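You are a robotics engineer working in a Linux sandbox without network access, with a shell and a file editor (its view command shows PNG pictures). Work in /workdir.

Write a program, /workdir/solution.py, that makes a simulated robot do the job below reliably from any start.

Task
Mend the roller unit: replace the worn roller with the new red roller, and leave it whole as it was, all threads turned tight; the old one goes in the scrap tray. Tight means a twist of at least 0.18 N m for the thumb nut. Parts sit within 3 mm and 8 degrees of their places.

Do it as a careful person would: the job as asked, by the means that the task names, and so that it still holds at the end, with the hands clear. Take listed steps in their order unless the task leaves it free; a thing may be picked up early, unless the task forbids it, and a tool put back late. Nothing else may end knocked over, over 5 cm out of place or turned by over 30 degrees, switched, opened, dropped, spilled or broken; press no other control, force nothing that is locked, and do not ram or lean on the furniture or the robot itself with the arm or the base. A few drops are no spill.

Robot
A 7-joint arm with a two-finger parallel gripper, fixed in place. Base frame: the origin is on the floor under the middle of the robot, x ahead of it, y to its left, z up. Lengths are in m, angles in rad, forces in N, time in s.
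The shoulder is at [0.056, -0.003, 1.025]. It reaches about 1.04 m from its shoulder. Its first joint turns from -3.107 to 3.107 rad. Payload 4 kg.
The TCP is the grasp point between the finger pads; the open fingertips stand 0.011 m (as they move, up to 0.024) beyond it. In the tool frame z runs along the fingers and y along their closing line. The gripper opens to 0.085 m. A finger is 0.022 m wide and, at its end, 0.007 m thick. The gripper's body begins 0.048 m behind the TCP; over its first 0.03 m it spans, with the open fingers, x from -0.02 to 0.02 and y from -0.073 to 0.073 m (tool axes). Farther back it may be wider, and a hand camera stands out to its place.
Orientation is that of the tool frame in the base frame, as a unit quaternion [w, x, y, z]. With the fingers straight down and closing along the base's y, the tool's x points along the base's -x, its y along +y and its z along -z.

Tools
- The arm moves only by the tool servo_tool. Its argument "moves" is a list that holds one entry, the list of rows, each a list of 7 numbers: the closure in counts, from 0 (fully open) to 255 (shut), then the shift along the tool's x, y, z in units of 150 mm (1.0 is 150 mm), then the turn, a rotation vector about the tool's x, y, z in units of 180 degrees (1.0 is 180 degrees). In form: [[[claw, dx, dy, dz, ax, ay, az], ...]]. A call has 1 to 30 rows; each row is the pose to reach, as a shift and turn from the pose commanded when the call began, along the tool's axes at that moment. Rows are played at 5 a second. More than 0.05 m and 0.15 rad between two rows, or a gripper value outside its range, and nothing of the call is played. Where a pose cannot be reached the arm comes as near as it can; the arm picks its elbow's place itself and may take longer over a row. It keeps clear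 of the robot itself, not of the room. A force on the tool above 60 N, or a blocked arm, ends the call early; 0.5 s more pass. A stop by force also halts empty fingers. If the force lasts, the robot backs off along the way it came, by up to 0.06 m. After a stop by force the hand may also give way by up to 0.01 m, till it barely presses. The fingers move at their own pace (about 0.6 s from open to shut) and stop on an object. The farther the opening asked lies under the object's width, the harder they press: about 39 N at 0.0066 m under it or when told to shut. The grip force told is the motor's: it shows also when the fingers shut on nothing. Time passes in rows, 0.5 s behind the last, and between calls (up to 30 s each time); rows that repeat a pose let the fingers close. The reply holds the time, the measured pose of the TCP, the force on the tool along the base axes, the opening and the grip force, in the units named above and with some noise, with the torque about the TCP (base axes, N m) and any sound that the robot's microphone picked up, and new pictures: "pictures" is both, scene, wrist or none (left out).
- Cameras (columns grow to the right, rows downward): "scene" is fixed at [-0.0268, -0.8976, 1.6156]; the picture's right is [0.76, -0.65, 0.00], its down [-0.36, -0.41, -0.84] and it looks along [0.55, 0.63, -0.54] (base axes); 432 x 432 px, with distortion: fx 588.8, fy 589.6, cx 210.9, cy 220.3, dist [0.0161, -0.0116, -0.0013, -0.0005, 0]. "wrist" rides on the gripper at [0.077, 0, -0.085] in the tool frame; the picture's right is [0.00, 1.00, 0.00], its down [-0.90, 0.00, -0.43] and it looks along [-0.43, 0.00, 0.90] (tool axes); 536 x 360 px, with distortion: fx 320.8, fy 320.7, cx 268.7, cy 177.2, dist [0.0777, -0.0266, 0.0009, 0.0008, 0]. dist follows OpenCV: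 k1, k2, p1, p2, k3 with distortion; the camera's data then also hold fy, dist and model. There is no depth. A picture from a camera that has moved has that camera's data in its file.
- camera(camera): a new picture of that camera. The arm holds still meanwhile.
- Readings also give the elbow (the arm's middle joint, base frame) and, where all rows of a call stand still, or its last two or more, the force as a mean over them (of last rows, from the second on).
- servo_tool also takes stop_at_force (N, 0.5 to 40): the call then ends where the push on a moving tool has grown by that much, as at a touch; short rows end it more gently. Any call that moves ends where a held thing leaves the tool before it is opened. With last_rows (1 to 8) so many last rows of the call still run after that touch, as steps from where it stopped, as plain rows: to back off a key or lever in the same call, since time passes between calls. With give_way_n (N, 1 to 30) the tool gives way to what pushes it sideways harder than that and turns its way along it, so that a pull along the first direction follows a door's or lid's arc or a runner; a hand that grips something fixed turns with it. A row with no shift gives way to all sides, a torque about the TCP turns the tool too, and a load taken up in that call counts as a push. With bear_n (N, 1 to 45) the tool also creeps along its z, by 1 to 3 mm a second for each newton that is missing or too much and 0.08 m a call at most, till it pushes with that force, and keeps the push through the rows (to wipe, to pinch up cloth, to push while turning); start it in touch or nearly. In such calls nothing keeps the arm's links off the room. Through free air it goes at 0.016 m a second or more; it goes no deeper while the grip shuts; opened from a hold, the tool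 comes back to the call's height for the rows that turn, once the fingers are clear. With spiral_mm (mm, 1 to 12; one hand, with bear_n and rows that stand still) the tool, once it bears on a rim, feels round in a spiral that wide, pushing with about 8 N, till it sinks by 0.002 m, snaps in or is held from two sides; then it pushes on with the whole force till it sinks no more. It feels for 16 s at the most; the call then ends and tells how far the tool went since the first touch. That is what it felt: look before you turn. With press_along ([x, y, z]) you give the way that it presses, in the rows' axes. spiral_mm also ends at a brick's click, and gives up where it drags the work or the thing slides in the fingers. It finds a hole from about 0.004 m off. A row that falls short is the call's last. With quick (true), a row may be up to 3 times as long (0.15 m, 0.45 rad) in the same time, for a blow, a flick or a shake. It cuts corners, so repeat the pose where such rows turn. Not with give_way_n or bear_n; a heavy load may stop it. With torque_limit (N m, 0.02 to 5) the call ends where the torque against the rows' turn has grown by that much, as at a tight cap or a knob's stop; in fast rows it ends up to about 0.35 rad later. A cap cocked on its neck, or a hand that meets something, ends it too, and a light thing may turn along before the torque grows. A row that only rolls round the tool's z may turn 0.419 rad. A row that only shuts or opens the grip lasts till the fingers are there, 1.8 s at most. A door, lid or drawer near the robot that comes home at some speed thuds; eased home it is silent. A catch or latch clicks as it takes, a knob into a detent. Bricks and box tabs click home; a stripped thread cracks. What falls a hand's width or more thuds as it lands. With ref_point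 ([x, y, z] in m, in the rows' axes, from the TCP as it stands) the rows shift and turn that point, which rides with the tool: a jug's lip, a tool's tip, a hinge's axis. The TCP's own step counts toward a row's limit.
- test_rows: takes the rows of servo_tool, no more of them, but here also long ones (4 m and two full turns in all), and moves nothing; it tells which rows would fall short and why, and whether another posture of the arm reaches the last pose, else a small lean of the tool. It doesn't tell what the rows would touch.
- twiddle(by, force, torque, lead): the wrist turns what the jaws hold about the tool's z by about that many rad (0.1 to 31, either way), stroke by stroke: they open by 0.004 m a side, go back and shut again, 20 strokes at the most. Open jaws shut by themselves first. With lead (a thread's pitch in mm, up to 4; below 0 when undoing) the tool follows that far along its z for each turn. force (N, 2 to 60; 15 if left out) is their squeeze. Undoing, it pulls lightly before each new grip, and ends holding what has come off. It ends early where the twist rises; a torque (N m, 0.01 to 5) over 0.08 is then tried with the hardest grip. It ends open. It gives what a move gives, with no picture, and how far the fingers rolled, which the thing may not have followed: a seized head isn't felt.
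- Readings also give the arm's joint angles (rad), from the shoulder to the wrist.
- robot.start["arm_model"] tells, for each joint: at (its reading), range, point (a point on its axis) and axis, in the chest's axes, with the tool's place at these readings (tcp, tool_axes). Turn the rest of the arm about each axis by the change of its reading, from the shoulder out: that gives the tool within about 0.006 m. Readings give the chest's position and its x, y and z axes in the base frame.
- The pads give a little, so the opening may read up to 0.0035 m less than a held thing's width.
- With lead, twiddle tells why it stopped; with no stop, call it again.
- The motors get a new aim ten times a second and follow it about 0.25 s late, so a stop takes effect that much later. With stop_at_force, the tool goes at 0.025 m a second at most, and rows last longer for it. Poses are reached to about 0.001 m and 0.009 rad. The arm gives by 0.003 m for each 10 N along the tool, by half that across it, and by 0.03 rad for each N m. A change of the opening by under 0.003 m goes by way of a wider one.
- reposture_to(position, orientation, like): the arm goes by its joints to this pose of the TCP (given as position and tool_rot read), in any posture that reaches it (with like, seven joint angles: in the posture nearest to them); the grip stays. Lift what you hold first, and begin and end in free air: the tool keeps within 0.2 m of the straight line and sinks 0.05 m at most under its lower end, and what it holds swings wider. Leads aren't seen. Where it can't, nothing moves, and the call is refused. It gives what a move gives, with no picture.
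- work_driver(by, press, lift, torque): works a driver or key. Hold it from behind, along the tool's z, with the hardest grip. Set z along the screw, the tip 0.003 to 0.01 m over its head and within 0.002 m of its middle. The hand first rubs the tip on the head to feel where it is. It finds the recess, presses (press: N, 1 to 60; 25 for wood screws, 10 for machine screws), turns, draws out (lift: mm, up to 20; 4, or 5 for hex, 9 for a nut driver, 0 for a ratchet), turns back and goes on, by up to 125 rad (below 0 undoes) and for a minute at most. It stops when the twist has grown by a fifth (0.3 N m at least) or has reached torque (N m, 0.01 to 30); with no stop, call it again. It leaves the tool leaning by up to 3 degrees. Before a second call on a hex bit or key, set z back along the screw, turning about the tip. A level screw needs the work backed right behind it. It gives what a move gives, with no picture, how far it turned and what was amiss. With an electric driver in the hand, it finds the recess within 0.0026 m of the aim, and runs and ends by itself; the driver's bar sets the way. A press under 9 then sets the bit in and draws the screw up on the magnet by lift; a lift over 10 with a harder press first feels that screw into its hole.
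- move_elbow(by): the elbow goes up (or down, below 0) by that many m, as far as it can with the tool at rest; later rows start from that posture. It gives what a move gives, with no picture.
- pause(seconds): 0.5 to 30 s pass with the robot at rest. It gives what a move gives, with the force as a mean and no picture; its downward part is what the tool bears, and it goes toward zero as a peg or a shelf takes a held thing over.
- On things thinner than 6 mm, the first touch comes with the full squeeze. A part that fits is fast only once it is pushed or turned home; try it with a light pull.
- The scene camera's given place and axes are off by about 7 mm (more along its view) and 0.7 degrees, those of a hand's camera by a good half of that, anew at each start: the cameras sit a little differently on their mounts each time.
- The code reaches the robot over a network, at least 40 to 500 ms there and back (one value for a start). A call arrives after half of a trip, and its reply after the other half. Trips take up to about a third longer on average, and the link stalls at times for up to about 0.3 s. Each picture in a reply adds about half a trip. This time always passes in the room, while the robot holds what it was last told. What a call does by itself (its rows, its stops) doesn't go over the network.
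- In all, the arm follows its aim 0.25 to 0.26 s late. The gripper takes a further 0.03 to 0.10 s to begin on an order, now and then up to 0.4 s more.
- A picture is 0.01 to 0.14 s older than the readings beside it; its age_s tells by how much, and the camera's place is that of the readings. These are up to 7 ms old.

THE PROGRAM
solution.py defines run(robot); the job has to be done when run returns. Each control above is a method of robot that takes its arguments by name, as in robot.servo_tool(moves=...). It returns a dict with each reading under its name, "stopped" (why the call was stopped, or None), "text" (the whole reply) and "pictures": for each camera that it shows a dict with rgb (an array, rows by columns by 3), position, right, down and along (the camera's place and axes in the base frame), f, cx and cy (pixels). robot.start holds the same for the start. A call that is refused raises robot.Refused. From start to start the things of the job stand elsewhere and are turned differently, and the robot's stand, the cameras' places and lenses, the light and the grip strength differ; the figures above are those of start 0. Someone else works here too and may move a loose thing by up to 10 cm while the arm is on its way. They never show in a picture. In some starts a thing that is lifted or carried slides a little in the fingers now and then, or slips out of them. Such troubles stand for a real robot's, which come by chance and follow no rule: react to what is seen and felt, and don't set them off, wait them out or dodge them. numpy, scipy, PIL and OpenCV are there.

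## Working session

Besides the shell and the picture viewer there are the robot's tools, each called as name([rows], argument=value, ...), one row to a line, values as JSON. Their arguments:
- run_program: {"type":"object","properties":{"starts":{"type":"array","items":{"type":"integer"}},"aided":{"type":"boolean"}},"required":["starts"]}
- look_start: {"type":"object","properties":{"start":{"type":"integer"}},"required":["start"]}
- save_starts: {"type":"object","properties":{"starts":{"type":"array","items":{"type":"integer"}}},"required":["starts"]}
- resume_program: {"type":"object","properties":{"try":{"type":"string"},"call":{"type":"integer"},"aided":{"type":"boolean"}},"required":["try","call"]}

Start 0 reads:
clock: 0.0
position: [0.2462, -0.2844, 1.1123]
tool_rot: [0.0, 0.0, 1.0, 0.0]
contact_force: [0.7, 0.0, -0.5]
moment: [-0.01, -0.01, 0.03]
finger_gap: 0.0851
grasp_force: 0.0
joint angles: [-0.949, 0.061, 0.049, 1.581, -0.003, 1.497, -2.143]
elbow: [0.0707, -0.0244, 1.4457]
chest position: [-0.0, -0.0001, 1.0247]
chest axes: [[1.0, 0.0, 0.0], [0.0, 1.0, 0.0], [0.0, 0.0, 1.0]]
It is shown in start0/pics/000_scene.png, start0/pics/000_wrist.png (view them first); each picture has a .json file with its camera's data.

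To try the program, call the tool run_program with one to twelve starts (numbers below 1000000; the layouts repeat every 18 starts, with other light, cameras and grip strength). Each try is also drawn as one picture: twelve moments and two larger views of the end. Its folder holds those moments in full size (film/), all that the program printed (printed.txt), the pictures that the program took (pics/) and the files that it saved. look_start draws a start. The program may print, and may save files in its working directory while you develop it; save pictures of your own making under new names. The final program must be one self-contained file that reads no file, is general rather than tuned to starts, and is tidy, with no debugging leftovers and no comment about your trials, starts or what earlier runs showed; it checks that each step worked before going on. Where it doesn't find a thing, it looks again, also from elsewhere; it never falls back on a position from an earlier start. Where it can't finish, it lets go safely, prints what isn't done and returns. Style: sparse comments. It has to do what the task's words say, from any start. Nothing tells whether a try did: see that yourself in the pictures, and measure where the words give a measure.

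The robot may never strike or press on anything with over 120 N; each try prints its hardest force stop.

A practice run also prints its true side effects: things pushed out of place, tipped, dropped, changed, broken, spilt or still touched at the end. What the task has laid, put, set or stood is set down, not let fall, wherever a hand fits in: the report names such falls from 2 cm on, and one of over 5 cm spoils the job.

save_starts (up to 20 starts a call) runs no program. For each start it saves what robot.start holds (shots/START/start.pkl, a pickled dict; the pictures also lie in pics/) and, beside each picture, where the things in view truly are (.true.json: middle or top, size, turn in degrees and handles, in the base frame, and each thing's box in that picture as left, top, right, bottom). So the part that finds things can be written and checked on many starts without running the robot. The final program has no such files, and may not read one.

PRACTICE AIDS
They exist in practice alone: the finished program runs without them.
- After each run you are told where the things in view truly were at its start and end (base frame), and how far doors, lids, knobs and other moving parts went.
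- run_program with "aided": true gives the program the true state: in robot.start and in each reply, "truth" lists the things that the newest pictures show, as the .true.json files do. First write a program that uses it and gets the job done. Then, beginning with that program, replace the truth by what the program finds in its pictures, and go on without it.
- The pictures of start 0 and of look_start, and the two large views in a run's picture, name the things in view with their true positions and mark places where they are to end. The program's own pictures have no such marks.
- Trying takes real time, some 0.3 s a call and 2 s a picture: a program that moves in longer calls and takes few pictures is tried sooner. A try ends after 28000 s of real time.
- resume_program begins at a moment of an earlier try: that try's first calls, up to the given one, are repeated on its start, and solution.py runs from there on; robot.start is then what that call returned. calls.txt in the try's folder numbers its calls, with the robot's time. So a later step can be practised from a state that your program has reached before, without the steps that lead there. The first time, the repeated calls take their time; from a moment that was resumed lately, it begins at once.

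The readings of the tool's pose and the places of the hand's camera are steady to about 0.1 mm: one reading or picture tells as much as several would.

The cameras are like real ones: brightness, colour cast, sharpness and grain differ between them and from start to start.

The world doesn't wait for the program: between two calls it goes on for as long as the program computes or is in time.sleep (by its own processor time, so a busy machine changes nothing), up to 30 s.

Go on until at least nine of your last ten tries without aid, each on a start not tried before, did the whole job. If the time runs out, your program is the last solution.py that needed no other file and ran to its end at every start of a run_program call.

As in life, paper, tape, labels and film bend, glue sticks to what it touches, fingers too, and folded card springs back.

```bash
cd /workdir; ls -laR . | head -50; cat start0/pics/*.json
```

```text
.:
total 16
drwxr-xr-x  4 agent agent 4096 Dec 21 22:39 .
drwxr-xr-x 22 root  root  4096 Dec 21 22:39 ..
drwxr-xr-x  2 agent agent 4096 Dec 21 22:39 pics
drwxr-xr-x  3 agent agent 4096 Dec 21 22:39 start0

./pics:
total 8
drwxr-xr-x 2 agent agent 4096 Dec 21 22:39 .
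drwxr-xr-x 4 agent agent 4096 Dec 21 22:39 ..

./start0:
total 12
drwxr-xr-x 3 agent agent 4096 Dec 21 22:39 .
drwxr-xr-x 4 agent agent 4096 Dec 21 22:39 ..
drwxr-xr-x 2 agent agent 4096 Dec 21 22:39 pics

./start0/pics:
total 480
drwxr-xr-x 2 agent agent   4096 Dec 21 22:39 .
drwxr-xr-x 3 agent agent   4096 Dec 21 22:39 ..
-rw-r--r-- 1 agent agent    279 Jan  1  1970 000_scene.json
-rw-r--r-- 1 agent agent 259583 Jan  1  1970 000_scene.png
-rw-r--r-- 1 agent agent    273 Jan  1  1970 000_wrist.json
-rw-r--r-- 1 agent agent 209462 Jan  1  1970 000_wrist.png
{"position": [-0.0268, -0.8976, 1.6156], "right": [0.7565, -0.654, 0.0], "down": [-0.3564, -0.4122, -0.8385], "along": [0.5484, 0.6343, -0.5449], "f": 588.8, "cx": 210.9, "cy": 220.3, "fy": 589.6, "dist": [0.0161, -0.0116, -0.0013, -0.0005, 0], "model": "radial", "age_s": 0.031}{"position": [0.1703, -0.2843, 1.1971], "right": [0.0007, 1.0, 0.0017], "down": [0.9024, -0.0013, 0.4309], "along": [0.4309, 0.0012, -0.9024], "f": 320.8, "cx": 268.7, "cy": 177.2, "fy": 320.7, "dist": [0.0777, -0.0266, 0.0009, 0.0008, 0], "model": "radial", "age_s": 0.05}
```

View /workdir/start0/pics/000_scene.png

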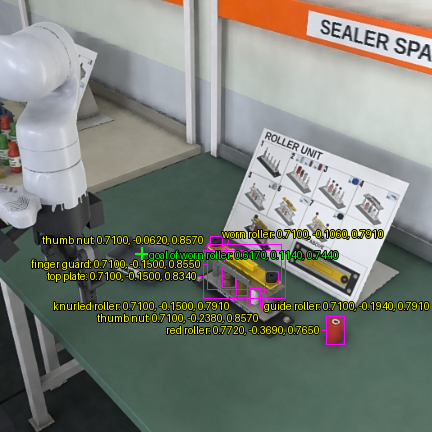

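View /workdir/start0/pics/000_wrist.png

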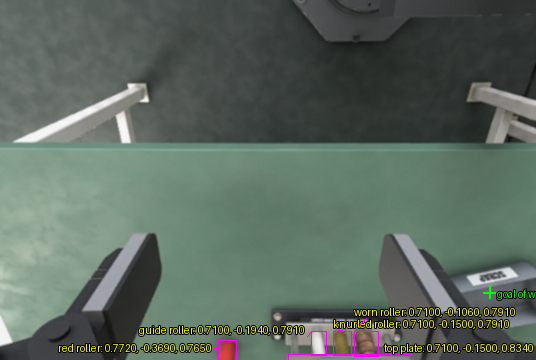

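save_starts(starts=[0,1,2,3,4,5,6,7,8,9,10,11,12,13,14,15,16,17])

```text
shots/0: start.pkl, pics/000_scene.true.json, pics/000_wrist.true.json
shots/1: start.pkl, pics/000_scene.true.json, pics/000_wrist.true.json
shots/2: start.pkl, pics/000_scene.true.json, pics/000_wrist.true.json
shots/3: start.pkl, pics/000_scene.true.json, pics/000_wrist.true.json
shots/4: start.pkl, pics/000_scene.true.json, pics/000_wrist.true.json
shots/5: start.pkl, pics/000_scene.true.json, pics/000_wrist.true.json
shots/6: start.pkl, pics/000_scene.true.json, pics/000_wrist.true.json
shots/7: start.pkl, pics/000_scene.true.json, pics/000_wrist.true.json
shots/8: start.pkl, pics/000_scene.true.json, pics/000_wrist.true.json
shots/9: start.pkl, pics/000_scene.true.json, pics/000_wrist.true.json
shots/10: start.pkl, pics/000_scene.true.json, pics/000_wrist.true.json
shots/11: start.pkl, pics/000_scene.true.json, pics/000_wrist.true.json
shots/12: start.pkl, pics/000_scene.true.json, pics/000_wrist.true.json
shots/13: start.pkl, pics/000_scene.true.json, pics/000_wrist.true.json
shots/14: start.pkl, pics/000_scene.true.json, pics/000_wrist.true.json
shots/15: start.pkl, pics/000_scene.true.json, pics/000_wrist.true.json
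shots/16: start.pkl, pics/000_scene.true.json, pics/000_wrist.true.json
shots/17: start.pkl, pics/000_scene.true.json, pics/000_wrist.true.json
```

```bash
cd /workdir; ls -R shots | head -30; nproc; free -g; python3 -c "import cv2, scipy, numpy; print(cv2.__version__, scipy.__version__, numpy.__version__)"; python3 --version; pip list 2>/dev/null
```

```text
shots:
0
1
10
11
12
13
14
15
16
17
2
3
4
5
6
7
8
9

shots/0:
pics
start.pkl

shots/0/pics:
000_scene.json
000_scene.png
000_scene.true.json
000_wrist.json
000_wrist.png
2
               total        used        free      shared  buff/cache   available
Mem:               3           0           3           0           0           3
Swap:              0           0           0
4.12.0 1.16.1 2.3.5
Python 3.13.15
```

```bash
cd /workdir; cat shots/0/pics/000_scene.true.json; echo; cat shots/0/pics/000_wrist.true.json; echo; python3 -c "
import pickle
d=pickle.load(open('shots/0/start.pkl','rb'))
for k,v in d.items():
    if k=='pictures':
        for c,p in v.items(): print(c,{a:(b if a!='rgb' else b.shape) for a,b in p.items()})
    else: print(k,v)
"
python3 -c "
from PIL import Image
for c in ['scene','wrist']:
    ims=[Image.open(f'shots/{i}/pics/000_{c}.png') for i in range(18)]
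    print([i.size for i in ims])
    w=max(i.size[0] for i in ims);h=max(i.size[1] for i in ims)
    for k in range(2):
        M=Image.new('RGB',(w*3,h*3))
        for j in range(9): M.paste(ims[k*9+j],((j%3)*w,(j//3)*h))
        M.save(f'/tmp/m_{c}{k}.png')
"
```

```text
{"time_s": 0.0, "things": [{"name": "red roller", "centre": [0.772, -0.369, 0.765], "size": [0.032, 0.031, 0.05], "yaw": 7.0, "tilt": 0, "foot_top_z": [0.74, 0.79], "box": [326, 316, 344, 344]}, {"name": "knurled roller", "centre": [0.71, -0.15, 0.791], "size": [0.024, 0.023, 0.05], "yaw": -90.0, "tilt": 0, "foot_top_z": [0.766, 0.816], "box": [236, 279, 247, 295]}, {"name": "guide roller", "centre": [0.71, -0.194, 0.791], "size": [0.022, 0.021, 0.05], "yaw": -90.0, "tilt": 0, "foot_top_z": [0.766, 0.816], "box": [250, 288, 260, 305]}, {"name": "top plate", "centre": [0.71, -0.15, 0.834], "size": [0.204, 0.056, 0.017], "yaw": -90.0, "tilt": 0, "foot_top_z": [0.826, 0.843], "box": [203, 250, 285, 298]}, {"name": "finger guard", "centre": [0.71, -0.15, 0.855], "size": [0.204, 0.034, 0.02], "yaw": -90.0, "tilt": 0, "foot_top_z": [0.845, 0.865], "box": [207, 244, 281, 289]}, {"name": "thumb nut", "centre": [0.71, -0.062, 0.857], "size": [0.028, 0.027, 0.017], "yaw": -90.0, "tilt": 0, "foot_top_z": [0.849, 0.866], "box": [210, 236, 222, 247]}, {"name": "thumb nut", "centre": [0.71, -0.238, 0.857], "size": [0.028, 0.027, 0.017], "yaw": -90.0, "tilt": 0, "foot_top_z": [0.849, 0.866], "box": [265, 271, 278, 283]}, {"name": "worn roller", "centre": [0.71, -0.106, 0.791], "size": [0.032, 0.031, 0.05], "yaw": -90.0, "tilt": 0, "foot_top_z": [0.766, 0.816], "box": [222, 269, 235, 287]}, {"name": "unit scrap", "top": [0.617, 0.114, 0.744], "size": [0.134, 0.104], "yaw": -71.0}]}
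{"time_s": 0.0, "things": [{"name": "red roller", "centre": [0.772, -0.369, 0.765], "size": [0.032, 0.031, 0.05], "yaw": 7.0, "tilt": 0, "foot_top_z": [0.74, 0.79], "box": [218, 340, 236, 362]}, {"name": "knurled roller", "centre": [0.71, -0.15, 0.791], "size": [0.024, 0.023, 0.05], "yaw": -90.0, "tilt": 0, "foot_top_z": [0.766, 0.816], "box": [333, 331, 351, 355]}, {"name": "guide roller", "centre": [0.71, -0.194, 0.791], "size": [0.022, 0.021, 0.05], "yaw": -90.0, "tilt": 0, "foot_top_z": [0.766, 0.816], "box": [311, 331, 326, 355]}, {"name": "top plate", "centre": [0.71, -0.15, 0.834], "size": [0.204, 0.056, 0.017], "yaw": -90.0, "tilt": 0, "foot_top_z": [0.826, 0.843], "box": [288, 354, 411, 364]}, {"name": "finger guard", "centre": [0.71, -0.15, 0.855], "size": [0.204, 0.034, 0.02], "yaw": -90.0, "tilt": 0, "foot_top_z": [0.845, 0.865]}, {"name": "thumb nut", "centre": [0.71, -0.062, 0.857], "size": [0.028, 0.027, 0.017], "yaw": -90.0, "tilt": 0, "foot_top_z": [0.849, 0.866]}, {"name": "thumb nut", "centre": [0.71, -0.238, 0.857], "size": [0.028, 0.027, 0.017], "yaw": -90.0, "tilt": 0, "foot_top_z": [0.849, 0.866]}, {"name": "worn roller", "centre": [0.71, -0.106, 0.791], "size": [0.032, 0.031, 0.05], "yaw": -90.0, "tilt": 0, "foot_top_z": [0.766, 0.816], "box": [354, 331, 378, 356]}, {"name": "unit scrap", "top": [0.617, 0.114, 0.744], "size": [0.134, 0.104], "yaw": -71.0}]}
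stopped None
text clock: 0.0
position: [0.2462, -0.2844, 1.1123]
tool_rot: [0.0, 0.0, 1.0, 0.0]
contact_force: [0.7, 0.0, -0.5]
moment: [-0.01, -0.01, 0.03]
finger_gap: 0.0851
grasp_force: 0.0
joint angles: [-0.949, 0.061, 0.049, 1.581, -0.003, 1.497, -2.143]
elbow: [0.0707, -0.0244, 1.4457]
chest position: [-0.0, -0.0001, 1.0247]
chest axes: [[1.0, 0.0, 0.0], [0.0, 1.0, 0.0], [0.0, 0.0, 1.0]]
clock 0.0
position [0.2462, -0.2844, 1.1123]
tool_rot [0.0, 0.0, 1.0, 0.0]
contact_force [0.7, 0.0, -0.5]
moment [-0.01, -0.01, 0.03]
finger_gap 0.0851
grasp_force 0.0
joint angles [-0.949, 0.061, 0.049, 1.581, -0.003, 1.497, -2.143]
elbow [0.0707, -0.0244, 1.4457]
chest position [-0.0, -0.0001, 1.0247]
chest axes [[1.0, 0.0, 0.0], [0.0, 1.0, 0.0], [0.0, 0.0, 1.0]]
scene {'position': array([-0.0268, -0.8976,  1.6156]), 'right': array([ 0.7565, -0.654 ,  0.    ]), 'down': array([-0.3564, -0.4122, -0.8385]), 'along': array([ 0.5484,  0.6343, -0.5449]), 'f': 588.8, 'cx': 210.9, 'cy': 220.3, 'fy': 589.6, 'dist': array([ 0.0161, -0.0116, -0.0013, -0.0005,  0.    ]), 'model': 'radial', 'age_s': 0.031, 'rgb': (432, 432, 3)}
wrist {'position': array([ 0.1703, -0.2843,  1.1971]), 'right': array([7.0e-04, 1.0e+00, 1.7e-03]), 'down': array([ 0.9024, -0.0013,  0.4309]), 'along': array([ 0.4309,  0.0012, -0.9024]), 'f': 320.8, 'cx': 268.7, 'cy': 177.2, 'fy': 320.7, 'dist': array([ 0.0777, -0.0266,  0.0009,  0.0008,  0.    ]), 'model': 'radial', 'age_s': 0.05, 'rgb': (360, 536, 3)}
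arm_model {'at': [-0.94963, 0.06161, 0.04922, 1.58197, -0.00314, 1.49819, -2.14274], 'range': [[-3.05433, 3.05433], [-2.19911, 2.19911], [-3.05433, 3.05433], [0.03491, 2.53073], [-3.05433, 3.05433], [-2.04204, 2.04204], [-3.05433, 3.05433]], 'point': [[0.06, 0.0, -0.1284], [0.0556, -0.0031, 0.0], [0.058, -0.0174, 0.21], [0.0709, -0.0245, 0.4199], [0.1888, -0.1958, 0.4048], [0.2461, -0.2845, 0.3971], [0.2463, -0.2844, 0.2296]], 'axis': [[0.0, 0.0, 1.0], [0.8132, 0.582, 0.0], [-0.0359, 0.0501, -0.9981], [0.8407, 0.5415, -0.003], [-0.5399, 0.8386, 0.0726], [0.8408, 0.5413, 0.0001], [0.0, 0.0, 1.0]], 'slides': [False, False, False, False, False, False, False], 'tcp': [0.2463, -0.2844, 0.0876], 'tool_axes': [[-1.0, 0.0001, 0.0], [0.0001, 1.0, 0.0], [0.0, 0.0, -1.0]]}
[(432, 432), (432, 432), (432, 432), (432, 432), (432, 432), (432, 432), (432, 432), (432, 432), (432, 432), (432, 432), (432, 432), (432, 432), (432, 432), (432, 432), (432, 432), (432, 432), (432, 432), (432, 432)]
[(536, 360), (536, 360), (536, 360), (536, 360), (536, 360), (536, 360), (536, 360), (536, 360), (536, 360), (536, 360), (536, 360), (536, 360), (536, 360), (536, 360), (536, 360), (536, 360), (536, 360), (536, 360)]
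```

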